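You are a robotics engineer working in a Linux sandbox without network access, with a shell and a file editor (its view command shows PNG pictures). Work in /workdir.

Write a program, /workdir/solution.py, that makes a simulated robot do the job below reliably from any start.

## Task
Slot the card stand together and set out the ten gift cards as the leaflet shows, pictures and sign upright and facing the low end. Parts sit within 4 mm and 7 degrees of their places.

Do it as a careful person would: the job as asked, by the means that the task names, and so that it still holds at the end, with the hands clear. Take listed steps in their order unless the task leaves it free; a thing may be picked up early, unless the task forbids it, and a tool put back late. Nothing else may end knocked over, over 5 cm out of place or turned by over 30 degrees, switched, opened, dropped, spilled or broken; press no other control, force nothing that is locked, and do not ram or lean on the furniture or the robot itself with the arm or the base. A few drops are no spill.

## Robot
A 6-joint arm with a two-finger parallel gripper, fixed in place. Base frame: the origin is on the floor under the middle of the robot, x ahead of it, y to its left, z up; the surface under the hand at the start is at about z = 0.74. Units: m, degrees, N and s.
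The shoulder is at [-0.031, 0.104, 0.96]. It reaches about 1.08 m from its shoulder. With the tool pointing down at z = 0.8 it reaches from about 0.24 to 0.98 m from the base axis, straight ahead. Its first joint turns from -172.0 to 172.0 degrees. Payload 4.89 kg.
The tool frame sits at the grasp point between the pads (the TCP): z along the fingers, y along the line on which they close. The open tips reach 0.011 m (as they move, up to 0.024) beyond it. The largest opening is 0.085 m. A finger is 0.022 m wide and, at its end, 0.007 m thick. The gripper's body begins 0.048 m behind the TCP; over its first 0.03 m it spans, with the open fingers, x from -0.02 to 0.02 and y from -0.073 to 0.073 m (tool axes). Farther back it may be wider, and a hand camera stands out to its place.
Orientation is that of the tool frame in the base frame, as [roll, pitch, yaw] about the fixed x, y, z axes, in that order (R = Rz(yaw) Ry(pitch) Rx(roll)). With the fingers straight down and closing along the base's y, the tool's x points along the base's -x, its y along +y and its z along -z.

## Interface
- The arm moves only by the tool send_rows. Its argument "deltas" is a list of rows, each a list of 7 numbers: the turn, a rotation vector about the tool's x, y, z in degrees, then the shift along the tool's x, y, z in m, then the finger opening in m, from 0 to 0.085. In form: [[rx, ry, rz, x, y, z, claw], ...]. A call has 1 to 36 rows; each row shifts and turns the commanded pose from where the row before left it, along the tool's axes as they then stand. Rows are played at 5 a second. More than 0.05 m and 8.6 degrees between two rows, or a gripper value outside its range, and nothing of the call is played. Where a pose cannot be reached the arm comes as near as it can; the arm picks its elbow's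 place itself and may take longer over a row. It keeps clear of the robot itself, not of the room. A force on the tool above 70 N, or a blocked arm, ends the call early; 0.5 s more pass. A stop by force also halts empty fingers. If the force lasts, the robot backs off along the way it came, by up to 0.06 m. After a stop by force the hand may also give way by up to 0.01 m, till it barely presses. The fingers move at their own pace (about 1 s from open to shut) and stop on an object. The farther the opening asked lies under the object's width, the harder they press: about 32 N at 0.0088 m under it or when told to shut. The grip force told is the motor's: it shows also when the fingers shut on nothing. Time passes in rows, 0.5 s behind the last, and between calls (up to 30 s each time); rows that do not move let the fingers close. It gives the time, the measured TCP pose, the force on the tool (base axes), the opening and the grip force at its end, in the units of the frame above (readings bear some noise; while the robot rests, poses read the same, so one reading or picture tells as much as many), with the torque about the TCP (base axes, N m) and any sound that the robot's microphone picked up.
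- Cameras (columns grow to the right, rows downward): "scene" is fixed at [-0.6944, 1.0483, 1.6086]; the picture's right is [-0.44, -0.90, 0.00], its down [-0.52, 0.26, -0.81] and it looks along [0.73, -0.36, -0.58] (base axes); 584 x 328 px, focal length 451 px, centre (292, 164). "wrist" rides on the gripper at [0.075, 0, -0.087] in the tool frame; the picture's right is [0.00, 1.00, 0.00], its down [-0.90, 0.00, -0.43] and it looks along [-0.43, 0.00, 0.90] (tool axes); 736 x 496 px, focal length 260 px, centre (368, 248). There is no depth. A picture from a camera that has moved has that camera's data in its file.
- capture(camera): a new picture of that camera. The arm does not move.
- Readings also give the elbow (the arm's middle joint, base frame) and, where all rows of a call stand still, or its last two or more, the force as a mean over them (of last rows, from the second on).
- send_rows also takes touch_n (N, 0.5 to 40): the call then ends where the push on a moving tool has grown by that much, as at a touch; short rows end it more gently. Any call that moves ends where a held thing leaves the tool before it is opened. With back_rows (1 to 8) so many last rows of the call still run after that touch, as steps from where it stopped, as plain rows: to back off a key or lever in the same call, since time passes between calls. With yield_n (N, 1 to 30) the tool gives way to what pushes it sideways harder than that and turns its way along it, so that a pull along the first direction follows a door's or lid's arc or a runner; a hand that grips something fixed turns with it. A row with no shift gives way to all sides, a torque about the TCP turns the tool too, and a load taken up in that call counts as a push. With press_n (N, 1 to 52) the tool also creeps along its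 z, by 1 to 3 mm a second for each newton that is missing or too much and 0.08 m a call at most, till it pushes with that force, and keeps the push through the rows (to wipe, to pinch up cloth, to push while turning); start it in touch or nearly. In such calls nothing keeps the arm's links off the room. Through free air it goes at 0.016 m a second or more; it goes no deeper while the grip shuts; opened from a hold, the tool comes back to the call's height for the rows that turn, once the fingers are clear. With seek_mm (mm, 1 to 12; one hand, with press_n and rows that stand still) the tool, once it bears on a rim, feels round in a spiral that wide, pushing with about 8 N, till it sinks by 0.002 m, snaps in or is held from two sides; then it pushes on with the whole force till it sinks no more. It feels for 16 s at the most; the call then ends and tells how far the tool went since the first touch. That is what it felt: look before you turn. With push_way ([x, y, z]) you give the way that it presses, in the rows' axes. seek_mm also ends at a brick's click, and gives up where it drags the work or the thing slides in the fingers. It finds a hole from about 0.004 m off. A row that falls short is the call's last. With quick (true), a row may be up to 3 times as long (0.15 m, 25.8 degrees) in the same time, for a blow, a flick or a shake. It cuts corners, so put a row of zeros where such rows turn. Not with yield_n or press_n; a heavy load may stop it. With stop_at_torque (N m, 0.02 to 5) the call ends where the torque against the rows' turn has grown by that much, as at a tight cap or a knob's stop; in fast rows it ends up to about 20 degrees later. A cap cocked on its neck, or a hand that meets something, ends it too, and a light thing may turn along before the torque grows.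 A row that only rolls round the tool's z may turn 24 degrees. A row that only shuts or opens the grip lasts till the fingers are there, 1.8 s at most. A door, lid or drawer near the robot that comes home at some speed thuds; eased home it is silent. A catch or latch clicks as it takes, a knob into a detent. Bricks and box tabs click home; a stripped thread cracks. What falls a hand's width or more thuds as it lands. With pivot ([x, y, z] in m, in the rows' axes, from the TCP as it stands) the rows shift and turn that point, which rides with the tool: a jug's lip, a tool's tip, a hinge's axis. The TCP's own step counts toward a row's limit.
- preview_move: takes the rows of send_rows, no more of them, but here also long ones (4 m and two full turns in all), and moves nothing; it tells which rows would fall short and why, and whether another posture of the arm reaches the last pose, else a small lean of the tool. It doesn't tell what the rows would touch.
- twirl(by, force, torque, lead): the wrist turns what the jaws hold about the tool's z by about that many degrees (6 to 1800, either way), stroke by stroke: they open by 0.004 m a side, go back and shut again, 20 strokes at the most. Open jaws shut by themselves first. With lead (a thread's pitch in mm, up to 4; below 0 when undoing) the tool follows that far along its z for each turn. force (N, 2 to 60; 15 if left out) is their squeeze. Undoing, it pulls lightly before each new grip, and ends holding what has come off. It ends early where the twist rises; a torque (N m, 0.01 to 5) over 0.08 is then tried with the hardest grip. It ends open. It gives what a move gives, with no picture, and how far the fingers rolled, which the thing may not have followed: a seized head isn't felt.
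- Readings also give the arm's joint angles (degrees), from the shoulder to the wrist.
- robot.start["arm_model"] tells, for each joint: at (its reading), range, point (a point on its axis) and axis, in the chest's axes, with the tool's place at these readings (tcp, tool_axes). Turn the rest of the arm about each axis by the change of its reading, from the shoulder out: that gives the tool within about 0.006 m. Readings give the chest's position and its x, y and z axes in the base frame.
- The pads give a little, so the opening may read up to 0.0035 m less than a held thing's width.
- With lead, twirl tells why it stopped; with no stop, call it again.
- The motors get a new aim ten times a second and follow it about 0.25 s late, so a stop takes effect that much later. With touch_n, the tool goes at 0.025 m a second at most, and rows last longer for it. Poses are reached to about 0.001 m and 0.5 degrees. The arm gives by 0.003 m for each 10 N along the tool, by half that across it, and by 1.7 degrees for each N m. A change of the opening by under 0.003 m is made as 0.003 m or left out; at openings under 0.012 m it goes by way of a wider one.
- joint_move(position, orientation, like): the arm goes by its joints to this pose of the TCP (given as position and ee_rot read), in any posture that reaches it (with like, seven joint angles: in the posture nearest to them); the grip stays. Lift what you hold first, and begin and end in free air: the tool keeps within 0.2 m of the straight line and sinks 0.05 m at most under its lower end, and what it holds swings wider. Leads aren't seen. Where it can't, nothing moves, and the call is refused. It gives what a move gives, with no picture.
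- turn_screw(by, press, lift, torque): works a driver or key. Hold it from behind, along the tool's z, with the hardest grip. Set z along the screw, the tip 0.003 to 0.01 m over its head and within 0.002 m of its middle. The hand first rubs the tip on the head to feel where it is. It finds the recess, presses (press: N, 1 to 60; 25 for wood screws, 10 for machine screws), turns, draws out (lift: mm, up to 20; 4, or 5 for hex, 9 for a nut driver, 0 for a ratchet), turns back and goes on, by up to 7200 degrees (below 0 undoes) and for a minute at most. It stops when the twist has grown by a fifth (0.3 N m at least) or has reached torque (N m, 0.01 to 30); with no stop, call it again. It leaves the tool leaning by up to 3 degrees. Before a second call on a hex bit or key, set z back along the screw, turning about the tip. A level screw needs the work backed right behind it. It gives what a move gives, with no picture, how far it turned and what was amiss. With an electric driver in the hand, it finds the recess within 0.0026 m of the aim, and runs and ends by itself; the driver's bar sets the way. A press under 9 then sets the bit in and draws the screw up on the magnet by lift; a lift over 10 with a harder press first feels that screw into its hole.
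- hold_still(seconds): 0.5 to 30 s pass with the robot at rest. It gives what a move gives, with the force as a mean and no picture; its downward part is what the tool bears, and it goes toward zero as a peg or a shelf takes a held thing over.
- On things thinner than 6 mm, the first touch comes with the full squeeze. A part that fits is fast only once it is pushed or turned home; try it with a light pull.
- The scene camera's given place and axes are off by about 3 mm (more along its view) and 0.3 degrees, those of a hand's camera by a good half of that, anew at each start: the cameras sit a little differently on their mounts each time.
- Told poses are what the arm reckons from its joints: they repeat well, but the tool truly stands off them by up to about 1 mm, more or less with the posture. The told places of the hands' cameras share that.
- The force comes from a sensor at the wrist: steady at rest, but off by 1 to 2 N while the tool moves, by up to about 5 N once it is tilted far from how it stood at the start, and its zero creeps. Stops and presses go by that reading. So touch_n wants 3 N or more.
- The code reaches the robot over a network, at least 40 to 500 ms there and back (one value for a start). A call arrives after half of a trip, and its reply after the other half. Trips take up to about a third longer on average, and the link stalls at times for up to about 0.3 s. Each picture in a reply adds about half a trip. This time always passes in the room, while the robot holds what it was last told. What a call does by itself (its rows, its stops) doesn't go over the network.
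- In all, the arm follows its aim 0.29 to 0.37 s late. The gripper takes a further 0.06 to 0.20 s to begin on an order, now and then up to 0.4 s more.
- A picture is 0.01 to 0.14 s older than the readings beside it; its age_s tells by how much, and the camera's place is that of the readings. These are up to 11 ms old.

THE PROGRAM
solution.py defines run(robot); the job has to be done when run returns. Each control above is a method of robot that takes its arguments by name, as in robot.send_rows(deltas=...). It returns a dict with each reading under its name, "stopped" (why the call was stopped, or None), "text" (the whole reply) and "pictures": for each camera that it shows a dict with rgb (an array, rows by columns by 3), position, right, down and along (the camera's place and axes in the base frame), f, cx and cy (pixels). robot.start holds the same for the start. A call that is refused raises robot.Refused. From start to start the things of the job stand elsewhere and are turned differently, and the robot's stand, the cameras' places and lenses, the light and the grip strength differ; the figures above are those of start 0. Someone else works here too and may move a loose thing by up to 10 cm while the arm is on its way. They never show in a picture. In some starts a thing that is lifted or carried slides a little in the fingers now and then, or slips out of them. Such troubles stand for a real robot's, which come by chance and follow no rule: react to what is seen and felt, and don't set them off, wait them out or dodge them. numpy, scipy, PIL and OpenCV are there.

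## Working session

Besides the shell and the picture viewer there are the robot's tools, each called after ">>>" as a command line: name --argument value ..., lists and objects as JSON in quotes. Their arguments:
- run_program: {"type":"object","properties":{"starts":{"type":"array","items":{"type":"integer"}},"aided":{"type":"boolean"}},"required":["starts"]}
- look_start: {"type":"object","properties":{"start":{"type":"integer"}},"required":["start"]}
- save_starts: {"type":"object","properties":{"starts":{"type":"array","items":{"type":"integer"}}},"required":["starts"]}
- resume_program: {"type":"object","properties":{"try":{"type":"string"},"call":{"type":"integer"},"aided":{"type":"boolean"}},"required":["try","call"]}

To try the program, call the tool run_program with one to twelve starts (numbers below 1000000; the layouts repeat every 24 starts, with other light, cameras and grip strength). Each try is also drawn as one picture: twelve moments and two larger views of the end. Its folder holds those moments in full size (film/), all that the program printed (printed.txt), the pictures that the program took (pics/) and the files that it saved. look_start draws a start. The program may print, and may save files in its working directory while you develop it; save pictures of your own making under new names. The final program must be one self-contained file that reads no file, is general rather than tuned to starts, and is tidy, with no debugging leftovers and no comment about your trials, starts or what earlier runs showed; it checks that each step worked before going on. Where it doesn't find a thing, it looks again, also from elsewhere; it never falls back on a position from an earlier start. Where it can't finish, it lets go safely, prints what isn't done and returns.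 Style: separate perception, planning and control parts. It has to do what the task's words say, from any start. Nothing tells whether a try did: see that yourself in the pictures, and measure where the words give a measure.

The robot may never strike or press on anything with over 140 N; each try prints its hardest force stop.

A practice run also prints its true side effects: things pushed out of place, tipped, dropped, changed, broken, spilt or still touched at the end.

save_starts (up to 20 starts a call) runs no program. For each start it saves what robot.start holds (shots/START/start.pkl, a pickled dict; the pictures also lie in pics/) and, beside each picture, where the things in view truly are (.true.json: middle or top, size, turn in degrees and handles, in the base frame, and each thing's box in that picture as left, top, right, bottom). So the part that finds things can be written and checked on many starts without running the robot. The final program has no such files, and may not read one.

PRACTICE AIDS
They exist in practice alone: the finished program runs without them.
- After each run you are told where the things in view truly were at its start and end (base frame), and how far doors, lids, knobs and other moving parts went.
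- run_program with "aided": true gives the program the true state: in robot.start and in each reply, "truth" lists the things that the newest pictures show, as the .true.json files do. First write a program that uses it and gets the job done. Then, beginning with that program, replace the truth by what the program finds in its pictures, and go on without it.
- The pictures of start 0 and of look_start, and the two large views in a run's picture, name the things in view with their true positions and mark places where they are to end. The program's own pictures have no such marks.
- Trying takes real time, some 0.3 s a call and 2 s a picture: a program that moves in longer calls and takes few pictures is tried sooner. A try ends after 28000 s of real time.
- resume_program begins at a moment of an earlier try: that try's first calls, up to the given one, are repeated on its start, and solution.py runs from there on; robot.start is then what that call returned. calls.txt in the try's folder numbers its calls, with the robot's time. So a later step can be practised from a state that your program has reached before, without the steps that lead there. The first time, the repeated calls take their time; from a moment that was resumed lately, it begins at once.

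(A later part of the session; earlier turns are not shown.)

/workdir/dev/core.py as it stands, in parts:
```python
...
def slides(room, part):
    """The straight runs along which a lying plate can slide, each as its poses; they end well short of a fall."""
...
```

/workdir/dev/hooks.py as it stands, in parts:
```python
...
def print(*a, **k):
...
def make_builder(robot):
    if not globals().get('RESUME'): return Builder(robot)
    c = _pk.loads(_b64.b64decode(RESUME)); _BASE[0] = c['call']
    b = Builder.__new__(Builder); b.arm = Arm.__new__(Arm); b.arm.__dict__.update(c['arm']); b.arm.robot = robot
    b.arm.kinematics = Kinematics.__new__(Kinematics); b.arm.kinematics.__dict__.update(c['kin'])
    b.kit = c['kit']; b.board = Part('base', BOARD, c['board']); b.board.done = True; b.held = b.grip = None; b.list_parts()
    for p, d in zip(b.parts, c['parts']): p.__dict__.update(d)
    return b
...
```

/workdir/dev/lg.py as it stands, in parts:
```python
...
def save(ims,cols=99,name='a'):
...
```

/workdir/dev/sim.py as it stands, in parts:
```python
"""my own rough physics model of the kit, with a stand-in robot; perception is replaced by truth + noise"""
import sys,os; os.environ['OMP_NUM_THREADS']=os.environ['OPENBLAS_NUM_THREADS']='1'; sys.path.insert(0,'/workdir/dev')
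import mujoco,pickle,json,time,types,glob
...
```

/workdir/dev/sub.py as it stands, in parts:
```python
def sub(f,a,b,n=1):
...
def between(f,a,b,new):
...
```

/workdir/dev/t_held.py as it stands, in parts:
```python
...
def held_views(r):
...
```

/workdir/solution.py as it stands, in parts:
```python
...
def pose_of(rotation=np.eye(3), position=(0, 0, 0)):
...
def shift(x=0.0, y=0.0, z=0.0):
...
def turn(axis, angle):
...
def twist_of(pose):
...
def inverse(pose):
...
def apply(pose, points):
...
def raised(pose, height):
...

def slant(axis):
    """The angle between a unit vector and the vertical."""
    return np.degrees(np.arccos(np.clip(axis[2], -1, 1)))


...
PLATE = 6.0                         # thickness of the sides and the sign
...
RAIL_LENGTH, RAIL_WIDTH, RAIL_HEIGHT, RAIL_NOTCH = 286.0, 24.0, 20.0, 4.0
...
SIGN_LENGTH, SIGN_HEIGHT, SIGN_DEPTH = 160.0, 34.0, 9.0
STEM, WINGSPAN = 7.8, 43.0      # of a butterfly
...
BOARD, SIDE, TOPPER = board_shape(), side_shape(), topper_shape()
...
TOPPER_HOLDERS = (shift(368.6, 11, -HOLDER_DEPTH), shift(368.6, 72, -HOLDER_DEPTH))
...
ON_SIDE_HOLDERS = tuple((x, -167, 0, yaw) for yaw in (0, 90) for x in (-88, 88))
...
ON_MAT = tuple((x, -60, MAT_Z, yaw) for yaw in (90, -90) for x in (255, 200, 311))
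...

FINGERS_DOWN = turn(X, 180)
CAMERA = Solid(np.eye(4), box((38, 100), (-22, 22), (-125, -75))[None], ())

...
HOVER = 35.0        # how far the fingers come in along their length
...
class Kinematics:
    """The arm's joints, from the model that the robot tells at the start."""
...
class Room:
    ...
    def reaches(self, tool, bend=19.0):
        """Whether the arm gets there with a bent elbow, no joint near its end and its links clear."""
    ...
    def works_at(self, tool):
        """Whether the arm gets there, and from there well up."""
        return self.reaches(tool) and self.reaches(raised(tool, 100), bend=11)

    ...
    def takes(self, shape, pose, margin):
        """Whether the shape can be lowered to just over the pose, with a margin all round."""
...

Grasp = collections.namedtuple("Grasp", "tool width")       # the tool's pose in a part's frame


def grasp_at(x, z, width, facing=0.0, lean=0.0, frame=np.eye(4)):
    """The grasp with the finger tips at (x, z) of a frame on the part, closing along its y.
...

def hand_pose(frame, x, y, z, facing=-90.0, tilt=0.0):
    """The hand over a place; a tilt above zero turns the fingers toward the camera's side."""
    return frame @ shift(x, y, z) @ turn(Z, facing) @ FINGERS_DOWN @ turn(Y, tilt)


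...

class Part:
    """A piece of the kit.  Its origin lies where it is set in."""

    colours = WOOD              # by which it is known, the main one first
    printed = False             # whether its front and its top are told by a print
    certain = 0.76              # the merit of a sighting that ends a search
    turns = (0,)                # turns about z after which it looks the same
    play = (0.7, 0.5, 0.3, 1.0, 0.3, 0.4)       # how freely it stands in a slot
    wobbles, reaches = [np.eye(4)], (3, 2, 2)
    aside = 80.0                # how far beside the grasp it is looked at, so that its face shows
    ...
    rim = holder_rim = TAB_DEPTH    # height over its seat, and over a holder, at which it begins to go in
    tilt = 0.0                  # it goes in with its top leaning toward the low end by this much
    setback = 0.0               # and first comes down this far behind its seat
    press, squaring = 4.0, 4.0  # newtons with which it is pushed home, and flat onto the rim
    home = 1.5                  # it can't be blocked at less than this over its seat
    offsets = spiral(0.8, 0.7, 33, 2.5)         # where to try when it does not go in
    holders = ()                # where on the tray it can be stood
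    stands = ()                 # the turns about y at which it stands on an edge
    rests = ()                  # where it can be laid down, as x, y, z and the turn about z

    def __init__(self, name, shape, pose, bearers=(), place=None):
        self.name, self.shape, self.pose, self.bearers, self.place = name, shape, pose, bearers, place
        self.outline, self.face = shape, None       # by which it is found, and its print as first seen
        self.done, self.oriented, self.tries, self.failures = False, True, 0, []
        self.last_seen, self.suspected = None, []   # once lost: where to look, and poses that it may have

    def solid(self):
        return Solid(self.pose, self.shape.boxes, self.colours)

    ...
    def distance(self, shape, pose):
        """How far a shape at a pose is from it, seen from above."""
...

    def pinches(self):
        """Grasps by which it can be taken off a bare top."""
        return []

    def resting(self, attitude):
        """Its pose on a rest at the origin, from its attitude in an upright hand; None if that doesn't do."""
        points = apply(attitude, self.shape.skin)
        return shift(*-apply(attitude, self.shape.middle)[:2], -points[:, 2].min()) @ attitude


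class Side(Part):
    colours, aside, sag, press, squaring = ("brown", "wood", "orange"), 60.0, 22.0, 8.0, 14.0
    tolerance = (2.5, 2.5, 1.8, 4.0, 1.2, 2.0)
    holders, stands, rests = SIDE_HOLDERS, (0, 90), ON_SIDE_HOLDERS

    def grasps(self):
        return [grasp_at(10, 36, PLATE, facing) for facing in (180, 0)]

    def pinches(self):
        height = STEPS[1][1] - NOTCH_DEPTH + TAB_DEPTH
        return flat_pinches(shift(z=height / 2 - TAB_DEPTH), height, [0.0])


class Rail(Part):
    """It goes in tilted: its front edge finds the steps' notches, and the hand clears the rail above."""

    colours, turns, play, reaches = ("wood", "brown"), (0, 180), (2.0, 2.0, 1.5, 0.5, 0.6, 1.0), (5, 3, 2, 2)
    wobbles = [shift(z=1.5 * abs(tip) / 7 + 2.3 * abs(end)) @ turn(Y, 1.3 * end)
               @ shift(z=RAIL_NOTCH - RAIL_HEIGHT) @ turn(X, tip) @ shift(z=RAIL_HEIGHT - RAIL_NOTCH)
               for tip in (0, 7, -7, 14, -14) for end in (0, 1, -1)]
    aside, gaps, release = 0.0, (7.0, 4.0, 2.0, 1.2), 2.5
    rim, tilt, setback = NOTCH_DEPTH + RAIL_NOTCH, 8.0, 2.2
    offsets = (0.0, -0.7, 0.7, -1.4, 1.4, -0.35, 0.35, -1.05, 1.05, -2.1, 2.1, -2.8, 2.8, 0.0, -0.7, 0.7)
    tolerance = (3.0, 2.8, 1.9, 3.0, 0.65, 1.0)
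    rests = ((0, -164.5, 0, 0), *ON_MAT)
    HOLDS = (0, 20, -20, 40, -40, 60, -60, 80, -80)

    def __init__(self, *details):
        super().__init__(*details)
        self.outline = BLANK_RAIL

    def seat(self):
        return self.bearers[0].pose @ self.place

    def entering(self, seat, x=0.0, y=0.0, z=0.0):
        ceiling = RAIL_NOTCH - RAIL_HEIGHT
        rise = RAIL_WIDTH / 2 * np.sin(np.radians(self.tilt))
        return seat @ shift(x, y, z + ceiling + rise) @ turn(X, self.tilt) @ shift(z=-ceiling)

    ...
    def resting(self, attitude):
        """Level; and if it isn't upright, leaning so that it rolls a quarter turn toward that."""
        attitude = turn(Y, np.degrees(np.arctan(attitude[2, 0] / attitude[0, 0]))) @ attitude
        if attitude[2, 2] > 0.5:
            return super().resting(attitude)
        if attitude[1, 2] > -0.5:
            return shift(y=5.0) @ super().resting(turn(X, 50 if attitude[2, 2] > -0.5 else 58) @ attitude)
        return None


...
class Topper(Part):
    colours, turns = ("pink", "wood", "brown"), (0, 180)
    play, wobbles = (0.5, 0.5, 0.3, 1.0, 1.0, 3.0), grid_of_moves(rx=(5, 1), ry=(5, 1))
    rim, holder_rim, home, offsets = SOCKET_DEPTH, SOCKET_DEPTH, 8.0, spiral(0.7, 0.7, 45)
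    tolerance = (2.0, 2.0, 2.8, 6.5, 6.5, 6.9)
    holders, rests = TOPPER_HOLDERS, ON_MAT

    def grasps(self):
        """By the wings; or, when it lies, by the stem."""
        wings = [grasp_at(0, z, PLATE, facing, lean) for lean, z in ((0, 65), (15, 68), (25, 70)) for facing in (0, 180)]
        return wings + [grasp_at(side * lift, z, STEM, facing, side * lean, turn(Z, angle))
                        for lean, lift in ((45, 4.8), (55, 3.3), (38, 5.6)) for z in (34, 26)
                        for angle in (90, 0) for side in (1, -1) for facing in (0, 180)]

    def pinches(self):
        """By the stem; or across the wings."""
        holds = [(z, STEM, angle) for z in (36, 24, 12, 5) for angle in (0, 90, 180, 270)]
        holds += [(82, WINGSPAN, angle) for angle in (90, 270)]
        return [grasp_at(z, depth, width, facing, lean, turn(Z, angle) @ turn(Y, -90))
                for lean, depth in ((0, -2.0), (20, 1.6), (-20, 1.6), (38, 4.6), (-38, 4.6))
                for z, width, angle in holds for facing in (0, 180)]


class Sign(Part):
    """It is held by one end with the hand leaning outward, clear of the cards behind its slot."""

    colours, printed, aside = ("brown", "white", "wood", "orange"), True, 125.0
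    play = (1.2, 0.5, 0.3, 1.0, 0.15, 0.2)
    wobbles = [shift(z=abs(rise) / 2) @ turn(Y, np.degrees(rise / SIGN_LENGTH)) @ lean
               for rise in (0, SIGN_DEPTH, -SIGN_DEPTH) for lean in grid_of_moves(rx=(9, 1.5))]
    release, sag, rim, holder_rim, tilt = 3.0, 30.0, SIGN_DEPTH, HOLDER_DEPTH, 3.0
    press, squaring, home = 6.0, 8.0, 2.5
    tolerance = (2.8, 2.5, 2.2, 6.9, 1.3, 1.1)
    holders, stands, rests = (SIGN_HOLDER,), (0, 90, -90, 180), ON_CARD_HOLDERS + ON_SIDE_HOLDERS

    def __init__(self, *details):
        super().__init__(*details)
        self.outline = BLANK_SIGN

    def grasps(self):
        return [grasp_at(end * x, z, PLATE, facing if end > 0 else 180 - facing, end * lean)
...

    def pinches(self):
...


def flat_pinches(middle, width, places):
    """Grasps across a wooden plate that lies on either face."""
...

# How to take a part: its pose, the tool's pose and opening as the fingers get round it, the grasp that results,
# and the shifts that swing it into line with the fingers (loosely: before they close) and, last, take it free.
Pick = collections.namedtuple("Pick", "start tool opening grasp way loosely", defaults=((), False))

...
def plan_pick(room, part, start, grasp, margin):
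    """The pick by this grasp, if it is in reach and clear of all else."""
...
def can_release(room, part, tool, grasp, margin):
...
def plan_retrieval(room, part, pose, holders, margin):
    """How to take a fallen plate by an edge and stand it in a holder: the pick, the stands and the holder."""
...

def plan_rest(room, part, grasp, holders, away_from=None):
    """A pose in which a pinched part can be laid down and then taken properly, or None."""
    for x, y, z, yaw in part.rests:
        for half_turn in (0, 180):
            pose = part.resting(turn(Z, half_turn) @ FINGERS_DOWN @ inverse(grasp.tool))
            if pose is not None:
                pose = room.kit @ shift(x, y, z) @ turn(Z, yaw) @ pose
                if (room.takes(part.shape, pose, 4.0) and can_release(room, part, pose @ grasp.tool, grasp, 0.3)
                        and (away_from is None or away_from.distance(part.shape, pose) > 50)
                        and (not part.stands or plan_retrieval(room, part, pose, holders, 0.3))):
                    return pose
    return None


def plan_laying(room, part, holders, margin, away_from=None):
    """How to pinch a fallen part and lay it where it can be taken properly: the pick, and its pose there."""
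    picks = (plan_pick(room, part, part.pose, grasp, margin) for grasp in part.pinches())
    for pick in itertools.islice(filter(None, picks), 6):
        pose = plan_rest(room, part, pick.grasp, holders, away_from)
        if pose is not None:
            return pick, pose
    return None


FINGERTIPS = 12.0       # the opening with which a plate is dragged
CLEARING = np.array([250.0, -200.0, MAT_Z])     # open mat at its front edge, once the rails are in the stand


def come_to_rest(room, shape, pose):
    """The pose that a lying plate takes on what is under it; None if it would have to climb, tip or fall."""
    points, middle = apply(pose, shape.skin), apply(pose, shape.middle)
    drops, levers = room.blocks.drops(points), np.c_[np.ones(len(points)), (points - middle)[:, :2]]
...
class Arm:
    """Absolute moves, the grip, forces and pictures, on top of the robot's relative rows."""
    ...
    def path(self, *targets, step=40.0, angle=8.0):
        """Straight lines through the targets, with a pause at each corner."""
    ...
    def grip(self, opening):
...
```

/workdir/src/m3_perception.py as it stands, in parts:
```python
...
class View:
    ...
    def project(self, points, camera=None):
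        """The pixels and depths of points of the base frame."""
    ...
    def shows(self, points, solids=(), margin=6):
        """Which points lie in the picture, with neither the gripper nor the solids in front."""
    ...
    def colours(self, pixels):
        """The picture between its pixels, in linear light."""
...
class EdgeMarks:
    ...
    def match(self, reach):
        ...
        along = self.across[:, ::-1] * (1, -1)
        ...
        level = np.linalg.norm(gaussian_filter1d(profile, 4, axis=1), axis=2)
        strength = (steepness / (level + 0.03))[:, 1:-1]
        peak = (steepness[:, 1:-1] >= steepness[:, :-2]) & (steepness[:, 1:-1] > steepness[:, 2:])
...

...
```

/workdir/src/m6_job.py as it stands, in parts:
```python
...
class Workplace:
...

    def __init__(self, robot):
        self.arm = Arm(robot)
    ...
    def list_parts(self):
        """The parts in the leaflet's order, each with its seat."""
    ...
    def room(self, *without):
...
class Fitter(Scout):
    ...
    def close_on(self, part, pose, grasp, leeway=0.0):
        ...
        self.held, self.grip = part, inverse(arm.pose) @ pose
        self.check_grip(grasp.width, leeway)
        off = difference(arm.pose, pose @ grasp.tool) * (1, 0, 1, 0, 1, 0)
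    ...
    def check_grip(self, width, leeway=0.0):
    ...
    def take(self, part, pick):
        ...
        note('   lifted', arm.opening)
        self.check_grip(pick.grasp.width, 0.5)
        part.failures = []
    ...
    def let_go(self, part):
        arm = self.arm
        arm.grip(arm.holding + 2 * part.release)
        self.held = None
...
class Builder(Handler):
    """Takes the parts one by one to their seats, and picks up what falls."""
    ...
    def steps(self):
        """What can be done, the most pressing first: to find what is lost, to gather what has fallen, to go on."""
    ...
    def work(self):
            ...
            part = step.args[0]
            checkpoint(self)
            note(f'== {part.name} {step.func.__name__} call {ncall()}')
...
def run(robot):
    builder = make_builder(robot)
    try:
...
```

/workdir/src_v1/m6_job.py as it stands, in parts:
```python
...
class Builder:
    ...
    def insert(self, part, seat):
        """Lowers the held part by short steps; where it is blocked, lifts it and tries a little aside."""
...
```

```bash
cd /workdir; cat > dev/strip.py <<'EOF'
"""builds the final solution.py: the sources without the development notes"""
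import ast,glob,sys,re
src=''.join(open(f).read() for f in sorted(glob.glob('/workdir/src/m*.py')))
def is_note(n):
    if not isinstance(n,ast.Expr): return False
    v=n.value.body if isinstance(n.value,ast.IfExp) else n.value
    return isinstance(v,ast.Call) and isinstance(v.func,ast.Name) and (v.func.id.startswith('note') or v.func.id=='checkpoint')
drop={i for n in ast.walk(ast.parse(src)) if is_note(n) for i in range(n.lineno,n.end_lineno+1)}
out='\n'.join(l for i,l in enumerate(src.split('\n'),1) if i not in drop).rstrip()+'\n'
out=out.replace('make_builder(robot)','Builder(robot)')
tree=ast.parse(out)
names={n.id for n in ast.walk(tree) if isinstance(n,ast.Name) and isinstance(n.ctx,ast.Load)}|{n.attr for n in ast.walk(tree) if isinstance(n,ast.Attribute) and isinstance(n.ctx,ast.Load)}
defined={n.name for n in ast.walk(tree) if isinstance(n,(ast.FunctionDef,ast.ClassDef))}|{n.id for n in ast.walk(tree) if isinstance(n,ast.Name) and isinstance(n.ctx,ast.Store)}
args={n.arg for n in ast.walk(tree) if isinstance(n,ast.arg)}|{(a.asname or a.name) for n in ast.walk(tree) if isinstance(n,(ast.Import,ast.ImportFrom)) for a in n.names}|{n.name for n in ast.walk(tree) if isinstance(n,ast.ExceptHandler)}
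import builtins
print('unused:',sorted(defined-names-{'_','__init__','run'}))
print('undefined:',sorted({n.id for n in ast.walk(tree) if isinstance(n,ast.Name)}-defined-args-set(dir(builtins))))
for f in ast.walk(tree):
    if isinstance(f,ast.FunctionDef):
        loads={n.id for n in ast.walk(f) if isinstance(n,ast.Name) and isinstance(n.ctx,ast.Load)}
        st={n.id for n in ast.walk(f) if isinstance(n,ast.Name) and isinstance(n.ctx,ast.Store)}|{a.arg for a in f.args.args}
        u=st-loads-{'_','self'}
        if u: print('unused in',f.name,u)
L=out.split('\n'); print(len(L),'lines; over 125:',[i for i,l in enumerate(L,1) if len(l)>125])
open(sys.argv[1] if len(sys.argv)>1 else '/workdir/solution.py','w').write(out)
EOF
python3 - <<'EOF'
import sys; sys.path.insert(0,'/workdir/dev')
from sub import *
# --- general pinches
sub(4,'''Grasp = collections.namedtuple("Grasp", "tool width")       # the tool's pose in a part's frame
''','''# The tool's pose in a part's frame; and how much wider the part is if the fingers catch it by its corners.
Grasp = collections.namedtuple("Grasp", "tool width slack", defaults=(0.0,))
''')
sub(4,'''def hand_pose(frame,''','''def pinches_across(sections, depths, leans, rolls):
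    """Grasps across a lying part, the surest first.

    A section is (frame, width, height), with x along the part and z up.  The finger tips reach a depth
    under its upper edges; the hand leans along the part and rolls round it.
    """
    ranked = []
    for (frame, width, height), depth, lean, roll in itertools.product(sections, depths, leans, rolls):
        sine, cosine = abs(np.sin(np.radians(roll))), np.cos(np.radians(roll))
        tips = (height * cosine - width * sine) / 2 - depth + FINGER_WIDTH / 2 * abs(np.sin(np.radians(lean)))
        for facing in (0, 180):
            grasp = grasp_at(0, tips, width, facing, lean, frame @ turn(X, roll))
            ranked.append((abs(lean) / 25 + abs(roll) / 15 - 4 * depth / max(depths), grasp._replace(slack=height * sine)))
    return [grasp for _, grasp in sorted(ranked, key=lambda entry: entry[0])]


def sections_of(frames, width, height):
    """The sections at these frames, with either of the two faces up that lie along z."""
    return [(frame @ turn(X, angle), width, height) for frame in frames for angle in (0, 180)]


def hand_pose(frame,''')
sub(2,'''FINGERS_DOWN = turn(X, 180)
''','''FINGERS_DOWN, FINGER_WIDTH = turn(X, 180), 22.0
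''')
between(4,'''    def pinches(self):
        """Grasps by which it can be taken off a bare top."""''','''class Side(Part)''','''    def resting(self, attitude):
        """Its pose on a rest at the origin, from its attitude in an upright hand; None if that doesn't do."""
        points = apply(attitude, self.shape.skin)
        return shift(*-apply(attitude, self.shape.middle)[:2], -points[:, 2].min()) @ attitude


''')
sub(4,'''    rests = ()                  # where it can be laid down, as x, y, z and the turn about z
''','''    rests = ()                  # where it can be laid down, as x, y, z and the turn about z
    pinches = ()                # grasps by which it can be taken off a bare top
''')
between(4,'''
    def grasps(self):
        return [grasp_at(10, 36''','''class Rail(Part)''','''    pinches = pinches_across([*sections_of([shift(z=22.75) @ turn(X, 90)], 62.5, PLATE),
                              *sections_of([shift(46.65, 0, 80) @ turn(Y, 90) @ turn(X, 90)], 46.7, PLATE),
                              *sections_of([shift(-47, 0, 1.75) @ turn(X, 90)], 20.5, PLATE)], *PLATE_PINCH)

    def grasps(self):
        return [grasp_at(10, 36, PLATE, facing) for facing in (180, 0)]


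''')
sub(4,'''class Part:
''','''PLATE_PINCH = (5.0, 3.7, 2.7), (0, 10, -10, 25, -25), (0, 7, -7, 15, -15)     # depths, leans and rolls


class Part:
''')
between(4,'''    def pinches(self):
        sections = (RAIL_WIDTH''','''        if attitude[2, 2] > 0.5:''','''    def resting(self, attitude):
        """If it isn't upright, it leans so that it rolls a quarter turn toward that."""
''')
sub(4,'''    HOLDS = (0, 20, -20, 40, -40, 60, -60, 80, -80)
''','''    HOLDS = (0, 20, -20, 40, -40, 60, -60, 80, -80)
    pinches = pinches_across([section for x in HOLDS for section in (
        *sections_of([shift(x, 0, -RAIL_HEIGHT / 2)], RAIL_WIDTH, RAIL_HEIGHT),
        *sections_of([shift(x, 0, -RAIL_HEIGHT / 2) @ turn(X, 90)], RAIL_HEIGHT, RAIL_WIDTH))],
        (13.0, 9.0, 6.5), (0, 25, -25), (0, 15, -15))
''')
between(4,'''
    def pinches(self):
        """By the stem; or across the wings."""''','''

class Sign(Part)''','')
sub(4,'''    holders, rests = TOPPER_HOLDERS, ON_MAT
''','''    holders, rests = TOPPER_HOLDERS, ON_MAT
    pinches = pinches_across(
        [*sections_of([shift(z=z) @ turn(Y, -90) @ turn(X, a) for z in (36, 24, 12, 5) for a in (0, 90)], STEM, STEM),
         *sections_of([shift(z=82) @ turn(Y, -90) @ turn(X, 90)], WINGSPAN, PLATE)],
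        (5.9, 4.5), (0, 20, -20, 38, -38), (0, 15, -15, 30, -30))
''')
between(4,'''
    def pinches(self):
        return flat_pinches(shift(z=SIGN_HEIGHT''','''

# How to take a part''','')
sub(4,'''ON_CARD_HOLDERS + ON_SIDE_HOLDERS
''','''ON_CARD_HOLDERS + ON_SIDE_HOLDERS
    pinches = pinches_across(sections_of([shift(x, 0, SIGN_HEIGHT / 2) @ turn(X, 90) for x in (0, 30, -30, 55, -55, 68, -68)],
                                         SIGN_HEIGHT, PLATE), *PLATE_PINCH)
''')
between(4,'def plan_rest(','FINGERTIPS = 12.0','''def plan_rest(room, part, grasp, holders, away_from=None):
    """A pose in which a pinched part can be laid down and then taken properly, or None."""
    attitude = FINGERS_DOWN @ inverse(grasp.tool)
    along = np.abs(attitude[0, :3]).argmax()
    attitude = turn(Y, np.degrees(np.arctan(attitude[2, along] / attitude[0, along]))) @ attitude
    for (x, y, z, yaw), half_turn in itertools.product(part.rests, (0, 180)):
        rest, turned = room.kit @ shift(x, y, z) @ turn(Z, yaw), turn(Z, half_turn) @ attitude
        pose = part.resting(turned)
        if (pose is not None and room.takes(part.shape, rest @ pose, 4.0)
                and can_release(room, part, rest @ pose @ grasp.tool, grasp, 0.3)
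                and (away_from is None or away_from.distance(part.shape, rest @ pose) > 50)
                and (not part.stands or plan_retrieval(room, part, rest @ part.resting(squared(turned)), holders, 0.3))):
            return rest @ pose
    return None


def plan_laying(room, part, holders, margin, away_from=None):
    """How to pinch a fallen part and lay it where it can be taken properly: the pick, and its pose there."""
    tried = collections.Counter()
    for grasp in part.pinches:
        attitude = squared(grasp.tool)[:3, :3].tobytes()
        pick = tried[attitude] < 3 and plan_pick(room, part, part.pose, grasp, margin)
        if pick:
            tried[attitude] += 1
            pose = plan_rest(room, part, grasp, holders, away_from)
            if pose is not None:
                return pick, pose
    return None


''')
sub(1,'''def slant(axis):''','''def squared(pose):
    """The nearest turn that is made of quarter turns."""
    turns = Rotation.create_group("O").as_matrix().round() + 0.0
    return pose_of(turns[(turns * pose[:3, :3]).sum((1, 2)).argmax()])


def slant(axis):''')
sub(4,'''        """Whether the arm gets there, and from there well up."""
        return self.reaches(tool) and self.reaches(raised(tool, 100), bend=11)''','''        """Whether the arm gets there, and from there back along the fingers and well up."""
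        return self.reaches(tool) and self.reaches(raised(tool @ shift(z=-HOVER), 65), bend=11)''')
sub(6,'''        self.check_grip(grasp.width, leeway)''','''        self.check_grip(grasp.width, leeway + grasp.slack)''')
sub(6,'''self.check_grip(pick.grasp.width, 0.5)''','''self.check_grip(pick.grasp.width, 0.5 + pick.grasp.slack)''')
sub(6,'''arm.grip(arm.holding + 2 * part.release)''','''arm.grip(max(arm.holding, arm.opening) + 2 * part.release)''')
EOF
./build.sh src/m6_job.py dev/hooks.py
cat > dev/next.py <<'EOF'
"""next.py RUN.START CALL: what the present code would do next at a logged checkpoint"""
import sys,glob,pickle,time,os; sys.path.insert(0,'/workdir/dev')
import numpy as np
np.set_printoptions(precision=1,suppress=True,linewidth=200)
note=print; note_truth=note_found=checkpoint=lambda *a:None; ncall=lambda:0
for f in sorted(glob.glob('/workdir/src/m*.py')): exec(compile(open(f).read(),f,'exec'))
def load(n,call):
    D=glob.glob('/workdir/runs/%03d_start%s'%(int(n.split('.')[0]),n.split('.')[1]))[0]; L=pickle.load(open(D+'/log.pkl','rb'))
    if call not in L['checkpoints']: print(list(L['checkpoints']))
    c=L['checkpoints'][call]
    b=Builder.__new__(Builder); b.arm=Arm.__new__(Arm); b.arm.__dict__.update(c['arm'])
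    b.arm.kinematics=Kinematics.__new__(Kinematics); b.arm.kinematics.__dict__.update(c['kin'])
    b.kit=c['kit']; b.board=Part('base',BOARD,c['board']); b.board.done=True; b.held=b.grip=None; b.list_parts()
    for p,d in zip(b.parts,c['parts']): p.__dict__.update(d)
    return b
if __name__=='__main__':
    b=load(sys.argv[1],int(sys.argv[2])); t=time.time()
    step=next(filter(None,b.steps()),None)
    print(step.func.__name__,step.args[0].name,'%.1fs'%(time.time()-t))
    for a in step.args[1:]:
        if isinstance(a,Pick): print(' pick',twist_of(a.grasp.tool),a.grasp[1:],'opening',a.opening,'slant',slant(-a.tool[:3,2]))
        elif isinstance(a,np.ndarray) and a.shape==(4,4): print(' pose',twist_of(inverse(b.kit)@a))
EOF
python3 dev/next.py 23.36 54; python3 dev/next.py 23.31 296
```

```text
lay_down right side 0.8s
 pick [ 46.6  19.4  80.   69.3  69.3 -69.3] (46.7, np.float64(0.0)) opening 70.7 slant 13.154964821014945
 pose [-123.6 -187.     3.    69.3   69.3   69.3]
lay_down left butterfly 0.6s
 pick [  6.4  23.9  13.3  70.5 -91.9  49.4] (7.8, np.float64(2.0187885517996618)) opening 13.8 slant 19.444548776631073
 pose [ 255.  -112.5   -4.1  -15.7 -119.3 -119.3]
```

```bash
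cd /workdir/dev; python3 - <<'EOF'
from t_held import *
for r in ['23.28','23.22','23.25']:
    print(r,[(n,v.index) for n,sh,v,p,s in held_views(r)])
EOF
grep -n "feel" ../runs/023_start28/notes.txt | sed -n 1,200p | awk 'NR<40' | cut -c1-120; python3 - <<'EOF'
import pickle
L=pickle.load(open('/workdir/runs/023_start28/log.pkl','rb'))
for c in L['calls'][40:43]: print(c[0],{k:v for k,v in c[2].items() if k in('wrist_force','torque','position','grip_width')})
EOF
```

```text
23.28 [('side', 10), ('side', 13), ('side', 26), ('card', 43), ('card', 46), ('card', 49), ('card', 52), ('card', 55), ('card', 58), ('card', 61), ('card', 66), ('card', 69), ('card', 74), ('topper', 77), ('topper', 164), ('sign', 167)]
23.22 [('side', 10), ('side', 13), ('card', 25), ('card', 28), ('card', 31), ('card', 34), ('card', 37), ('card', 40), ('card', 43), ('card', 46), ('card', 49), ('card', 52), ('topper', 55), ('topper', 58), ('sign', 61)]
23.25 [('side', 10), ('side', 13), ('card', 25), ('card', 28), ('card', 31), ('card', 34), ('card', 37), ('card', 40), ('card', 43), ('card', 46), ('card', 49), ('card', 54), ('topper', 57), ('topper', 60), ('sign', 63)]
18:   feel 24 [ 0.  0. -8.] -> [-0.    0.26  6.49] F [ 0.2 -0.5  0.2]
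19:   feel 26 [ 0.  -7.5 -3.5] -> [ 0.29 -7.14  8.39] F [ 0.1 -0.1  0.6]
20:   feel 28 [ 0.  0. -8.] -> [-0.1   0.06 -0.  ] F [ 0.2 -0.1  0.1]
35:   feel 43 [ 0.  0. -8.] -> [ 0.69 -0.23 30.86] F [ 0.4 -0.3  0.2]
36:   feel 45 [ 0.  -7.5 -3.5] -> [ 0.79 -7.24 39.64] F [-0.1  0.1  0.4]
37:   feel 47 [ 0.  0. -8.] -> [ 0.24  0.11 -0.48] F [0.4 0.1 0.2]
59:   feel 73 [ 0.  0. -8.] -> [ 1.85 -0.02  5.25] F [ 2.2 -0.   0.3]
60:   feel 75 [ 0.  -7.5 -3.5] -> [-1.15 -7.77  8.18] F [0.2 0.4 0.8]
61:   feel 77 [ 0.  0. -8.] -> [ 1.5  -0.22  5.2 ] F [2.2 0.3 0.1]
62:   feel 78 [-0.8  0.  -8. ] -> [1.15 0.18 5.67] F [ 3.6 -0.3  2.2]
63:   feel 79 [ 0.8  0.  -8. ] -> [ 2.55 -0.22  4.27] F [ 3.6 -0.2  1.6]
64:   feel 80 [-1.6  0.  -8. ] -> [-1.13  0.53  2.87] F [0.3 0.1 0.9]
65:   feel 81 [ 1.6  0.  -8. ] -> [0.92 0.03 2.41] F [-0.1  0.3  0.8]
66:   feel 82 [ 0.  -0.7 -8. ] -> [-0.28 -0.77  2.31] F [0.3 0.5 1. ]
67:   feel 83 [ 0.   0.7 -8. ] -> [-0.28  0.53  2.51] F [0.1 0.6 0.9]
68:   feel 84 [-0.8 -0.7 -8. ] -> [-1.48 -0.67  2.61] F [0.5 0.6 0.8]
69:   feel 85 [-0.8  0.7 -8. ] -> [-1.58  0.73  2.61] F [0.8 0.2 0.7]
70:   feel 86 [ 0.8 -0.7 -8. ] -> [ 0.72 -0.27  2.51] F [0.3 0.5 1.1]
71:   feel 87 [ 0.8  0.7 -8. ] -> [0.42 0.68 2.51] F [ 0.6 -0.2  0.9]
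72:   feel 88 [-2.4  0.  -8. ] -> [-2.88  0.33  2.71] F [0.  0.3 0.5]
73:   feel 90 [ 0.  -7.5 -3.5] -> [-1.18 -7.37  9.3 ] F [-0.1  0.4  0.2]
74:   feel 92 [ 2.4  0.  -8. ] -> [2.86 0.17 1.3 ] F [0.1 0.5 0.9]
99:   feel 119 [ 0.  0. -8.] -> [-0.04  0.11 -0.12] F [0.1 0.2 0.9]
113:   feel 134 [ 0.  0. -8.] -> [ 0.28 -0.17  4.07] F [-0.7 -0.3 -0.3]
114:   feel 136 [ 0.  -7.5 -3.5] -> [-0.33 -7.37 11.59] F [ 0.4 -0.3  0.5]
115:   feel 138 [ 0.  0. -8.] -> [-0.11 -0.12 -0.3 ] F [ 0.2 -0.   0.6]
154:   feel 165 [ 4.5  2.2 -3. ] -> [2.84 2.57 7.69] F [ 0.4 -0.1  0.7]
155:   feel 166 [ 0.   2.2 -7. ] -> [0.24 2.67 3.59] F [0.8 0.1 0.4]
156:   feel 167 [ 0.  -0.6 -7. ] -> [ 0.08 -0.23  1.79] F [0.2 0.3 1.3]
157:   feel 168 [-0.6 -0.9 -7. ] -> [-0.65 -0.63  0.59] F [0.4 0.4 0.7]
182:   feel 182 [ 4.5  2.2 -3. ] -> [3.51 2.16 7.43] F [0.  0.3 0.6]
183:   feel 183 [ 0.   2.2 -7. ] -> [0.1  2.76 3.33] F [ 0.8 -0.   0.8]
184:   feel 184 [ 0.  -0.6 -7. ] -> [ 0.2  -0.38  0.23] F [0.8 0.6 0.2]
209:   feel 198 [ 4.5  2.2 -3. ] -> [2.68 2.48 7.36] F [0.5 0.9 0.6]
210:   feel 199 [ 0.   2.2 -7. ] -> [-0.12  2.58  3.36] F [ 0.3 -0.1  1. ]
211:   feel 200 [ 0.  -0.6 -7. ] -> [-0.42 -0.38  1.96] F [0.9 0.3 1.4]
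212:   feel 201 [-0.6 -0.9 -7. ] -> [-0.86 -0.58  0.05] F [0.5 1.  0.4]
236:   feel 215 [ 0.  0. -8.] -> [ 0.21  0.01 -0.82] F [ 0.4 -0.   1.1]
260:   feel 229 [ 0.  0. -8.] -> [ 0.04  0.1  -0.3 ] F [ 0.4 -0.1  1.3]
capture {}
send_rows {'position': [0.7159, 0.2301, 0.8581], 'wrist_force': [-1.6, -1.2, 9.3], 'torque': [-0.03, 0.24, 0.01], 'grip_width': 0.0059}
send_rows {'position': [0.7166, 0.2302, 0.8579], 'wrist_force': [0.4, -0.3, 0.2], 'torque': [0.08, 0.04, 0.0], 'grip_width': 0.0059}
```

```bash
cd /workdir/dev; python3 t_held.py 23.28:10,13,43,77,164 23.22:55,58,25 23.25:57
```

```text
(no output)
```

View /workdir/view/a.png

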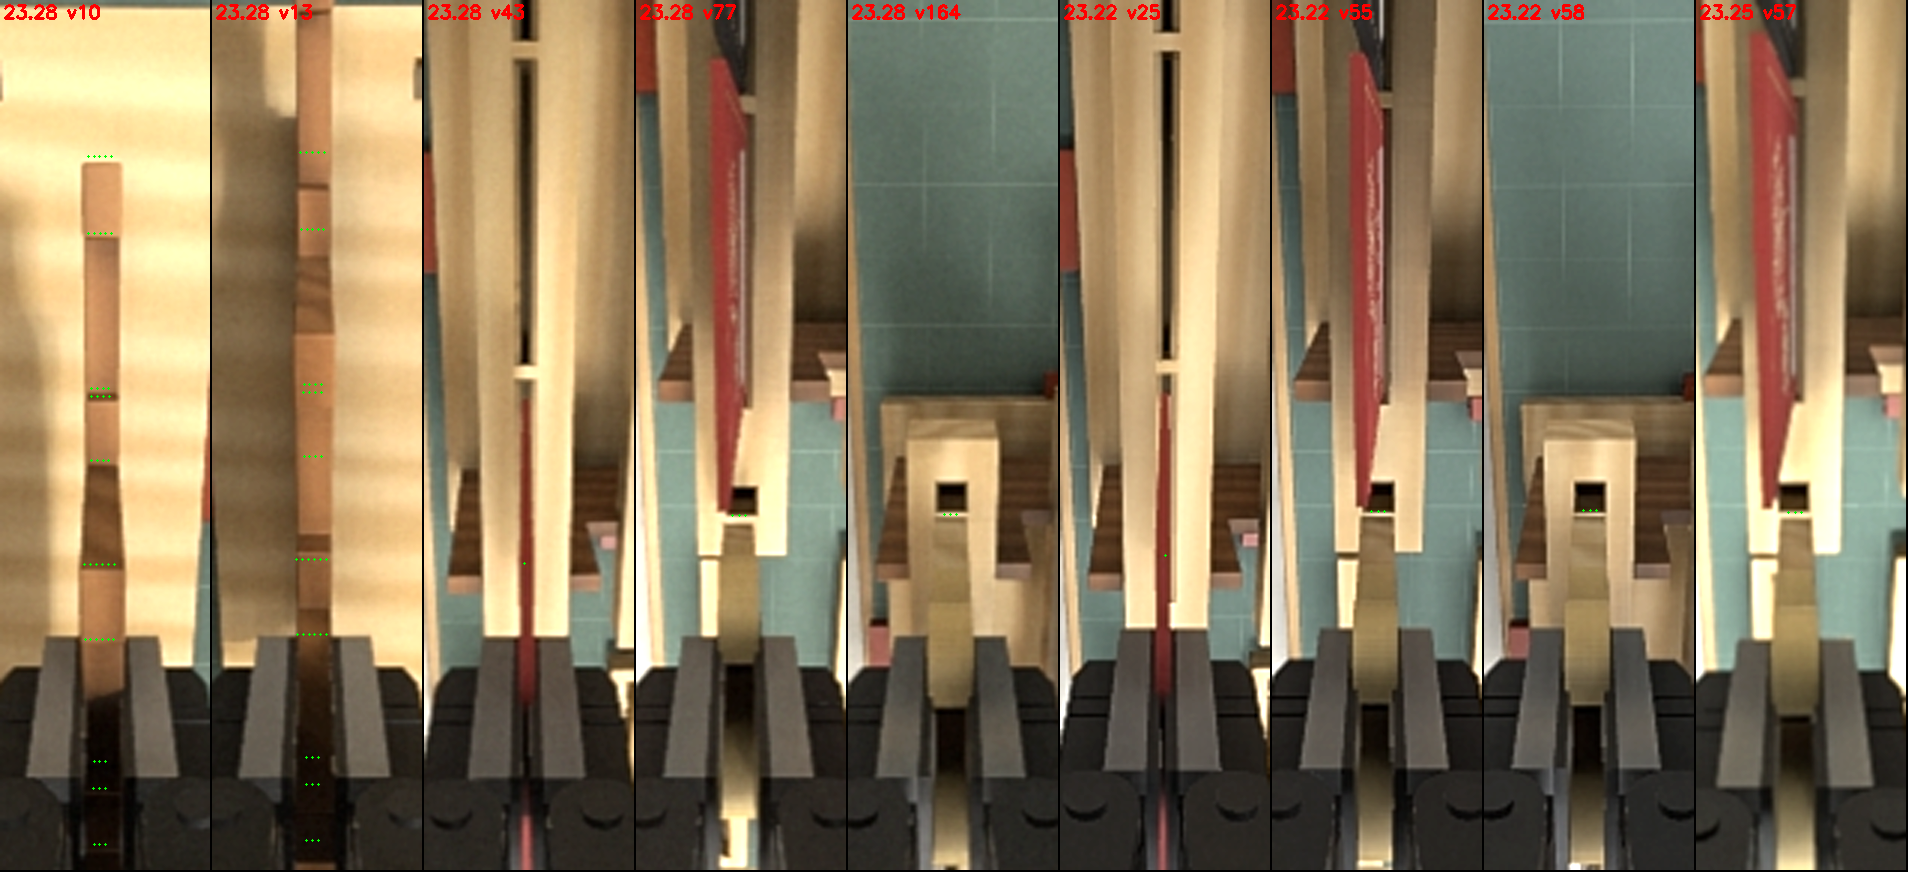

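```bash
cd /workdir/dev; cat > t_end.py <<'EOF'
from t_held import *
import os
def prof(v,sh,pose,slides):
    ends=sh.start*(1,0,1); corner=ends[v.project(apply(pose,ends))[0][:,1].argmin()]
    way=np.sign((inverse(pose)@v.camera)[0,3]-corner[0]*0-(inverse(pose)@v.tool)[0,3])
    pts=apply(pose,corner+slides[:,None,None]*way*X+np.array([-.2,0,.2])[:,None]*sh.thickness*Y)
    p=np.log(v.colours(v.project(pts)[0]).mean(1)+0.02)
    return np.linalg.norm(gaussian_filter1d(p,2,axis=0,order=1),axis=1)*4,corner,v.shows(pts[len(pts)//2,1:2])[0]
R=collections.defaultdict(list)
for D in sorted(glob.glob('/workdir/runs/02[0-3]_start*')):
    r=D.split('/')[-1].replace('_start','.')
    if not os.path.exists(D+'/log.pkl'): continue
    for name,sh,v,pose,solids in held_views(r):
        s=np.arange(-2.8,1.5,.25) if name=='topper' else np.arange(-2.8,2.8,.25)
        s2=np.arange(s[0]-2,s[-1]+2.01,.25)
        p,c,ok=prof(v,sh,pose,s2); p=p[8:-8]
        R[name,tuple(c),bool(ok)].append((s[p.argmax()],p.max(),r,v.index))
for k,l in R.items():
    a=np.array([x[:2] for x in l]); print(k,len(l),'slide pct',np.percentile(a[:,0],[5,25,50,75,95]),'strength',np.percentile(a[:,1],[0,5,25,50,95]))
EOF
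python3 t_end.py
```

```text
('side', (np.float64(-70.0), np.float64(-0.0), np.float64(18.0)), True) 60 slide pct [-1.05 -0.55 -0.05  0.51  0.96] strength [0.17 0.81 1.03 1.12 1.31]
('card', (np.float64(32.0), np.float64(-0.0), np.float64(0.0)), True) 275 slide pct [-1.3  -0.3   0.2   0.7   1.45] strength [0.09 0.18 0.31 0.45 1.6 ]
('topper', (np.float64(3.9), np.float64(-0.0), np.float64(0.0)), True) 49 slide pct [-2.35 -0.8  -0.05  0.2   0.95] strength [0.69 0.74 1.2  2.21 3.01]
('sign', (np.float64(80.0), np.float64(0.0), np.float64(34.0)), True) 17 slide pct [-1.25 -0.3   0.2   0.95  1.5 ] strength [0.07 0.21 0.33 0.39 0.58]
('sign', (np.float64(-80.0), np.float64(-0.0), np.float64(34.0)), True) 10 slide pct [-2.35 -1.49 -0.3   0.45  1.86] strength [0.02 0.06 0.49 0.77 1.33]
('card', (np.float64(-32.0), np.float64(-0.0), np.float64(0.0)), True) 3 slide pct [-0.75 -0.55 -0.3  -0.17 -0.07] strength [0.34 0.38 0.55 0.76 0.78]
```

```bash
cd /workdir/dev; cat > t_end2.py <<'EOF'
from t_held import *
import os
out=[];ims=[]
for D in sorted(glob.glob('/workdir/runs/02[0-3]_start*')):
    r=D.split('/')[-1].replace('_start','.')
    if not os.path.exists(D+'/log.pkl'): continue
    for name,sh,v,pose,solids in held_views(r):
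        if name!='topper': continue
        s=np.arange(-6,3,.1)
        pts=apply(pose,np.array([3.9,0,0])+s[:,None,None]*X+np.array([-1.5,0,1.5])[:,None]*Y)
        p=v.colours(v.project(pts)[0]).mean((1,2)); g=gaussian_filter1d(p,3,order=1)
        out.append(s[g.argmax()])
        if len(ims)<16:
            c=v.project(apply(pose,[3.9,0,0]))[0]; x0,y0=(c-(12,12)).astype(int); k=9
            im=cv2.convertScaleAbs(cv2.resize(v.rgb[y0:y0+34,x0:x0+25,::-1],None,fx=k,fy=k,interpolation=cv2.INTER_CUBIC),alpha=1.3)
            for q in v.project(apply(pose,[[3.9,-3.9,0],[3.9,3.9,0],[3.9,3.9,10],[3.9,-3.9,10]]))[0]: cv2.circle(im,tuple(np.round((q-(x0,y0)+.5)*k-.5).astype(int)),2,(0,255,0),-1)
            ims.append(im)
print(np.sort(out).round(1)); save(ims,8)
EOF
python3 t_end2.py
```

```text
[-5.6 -5.5 -5.4 -5.2 -5.1 -5.1 -5.  -4.8 -4.7 -4.7 -4.6 -4.5 -4.3 -4.2 -4.1 -3.8 -2.5 -2.4 -2.3 -1.8 -1.8 -1.6 -1.6 -1.6 -1.5 -1.5 -1.4 -1.3 -1.3 -1.3 -1.3 -1.2 -1.2 -1.2 -1.1 -1.1 -1.1 -1.  -1.
 -1.  -1.  -1.  -0.9 -0.9 -0.6 -0.6 -0.6 -0.4 -0.4]
```

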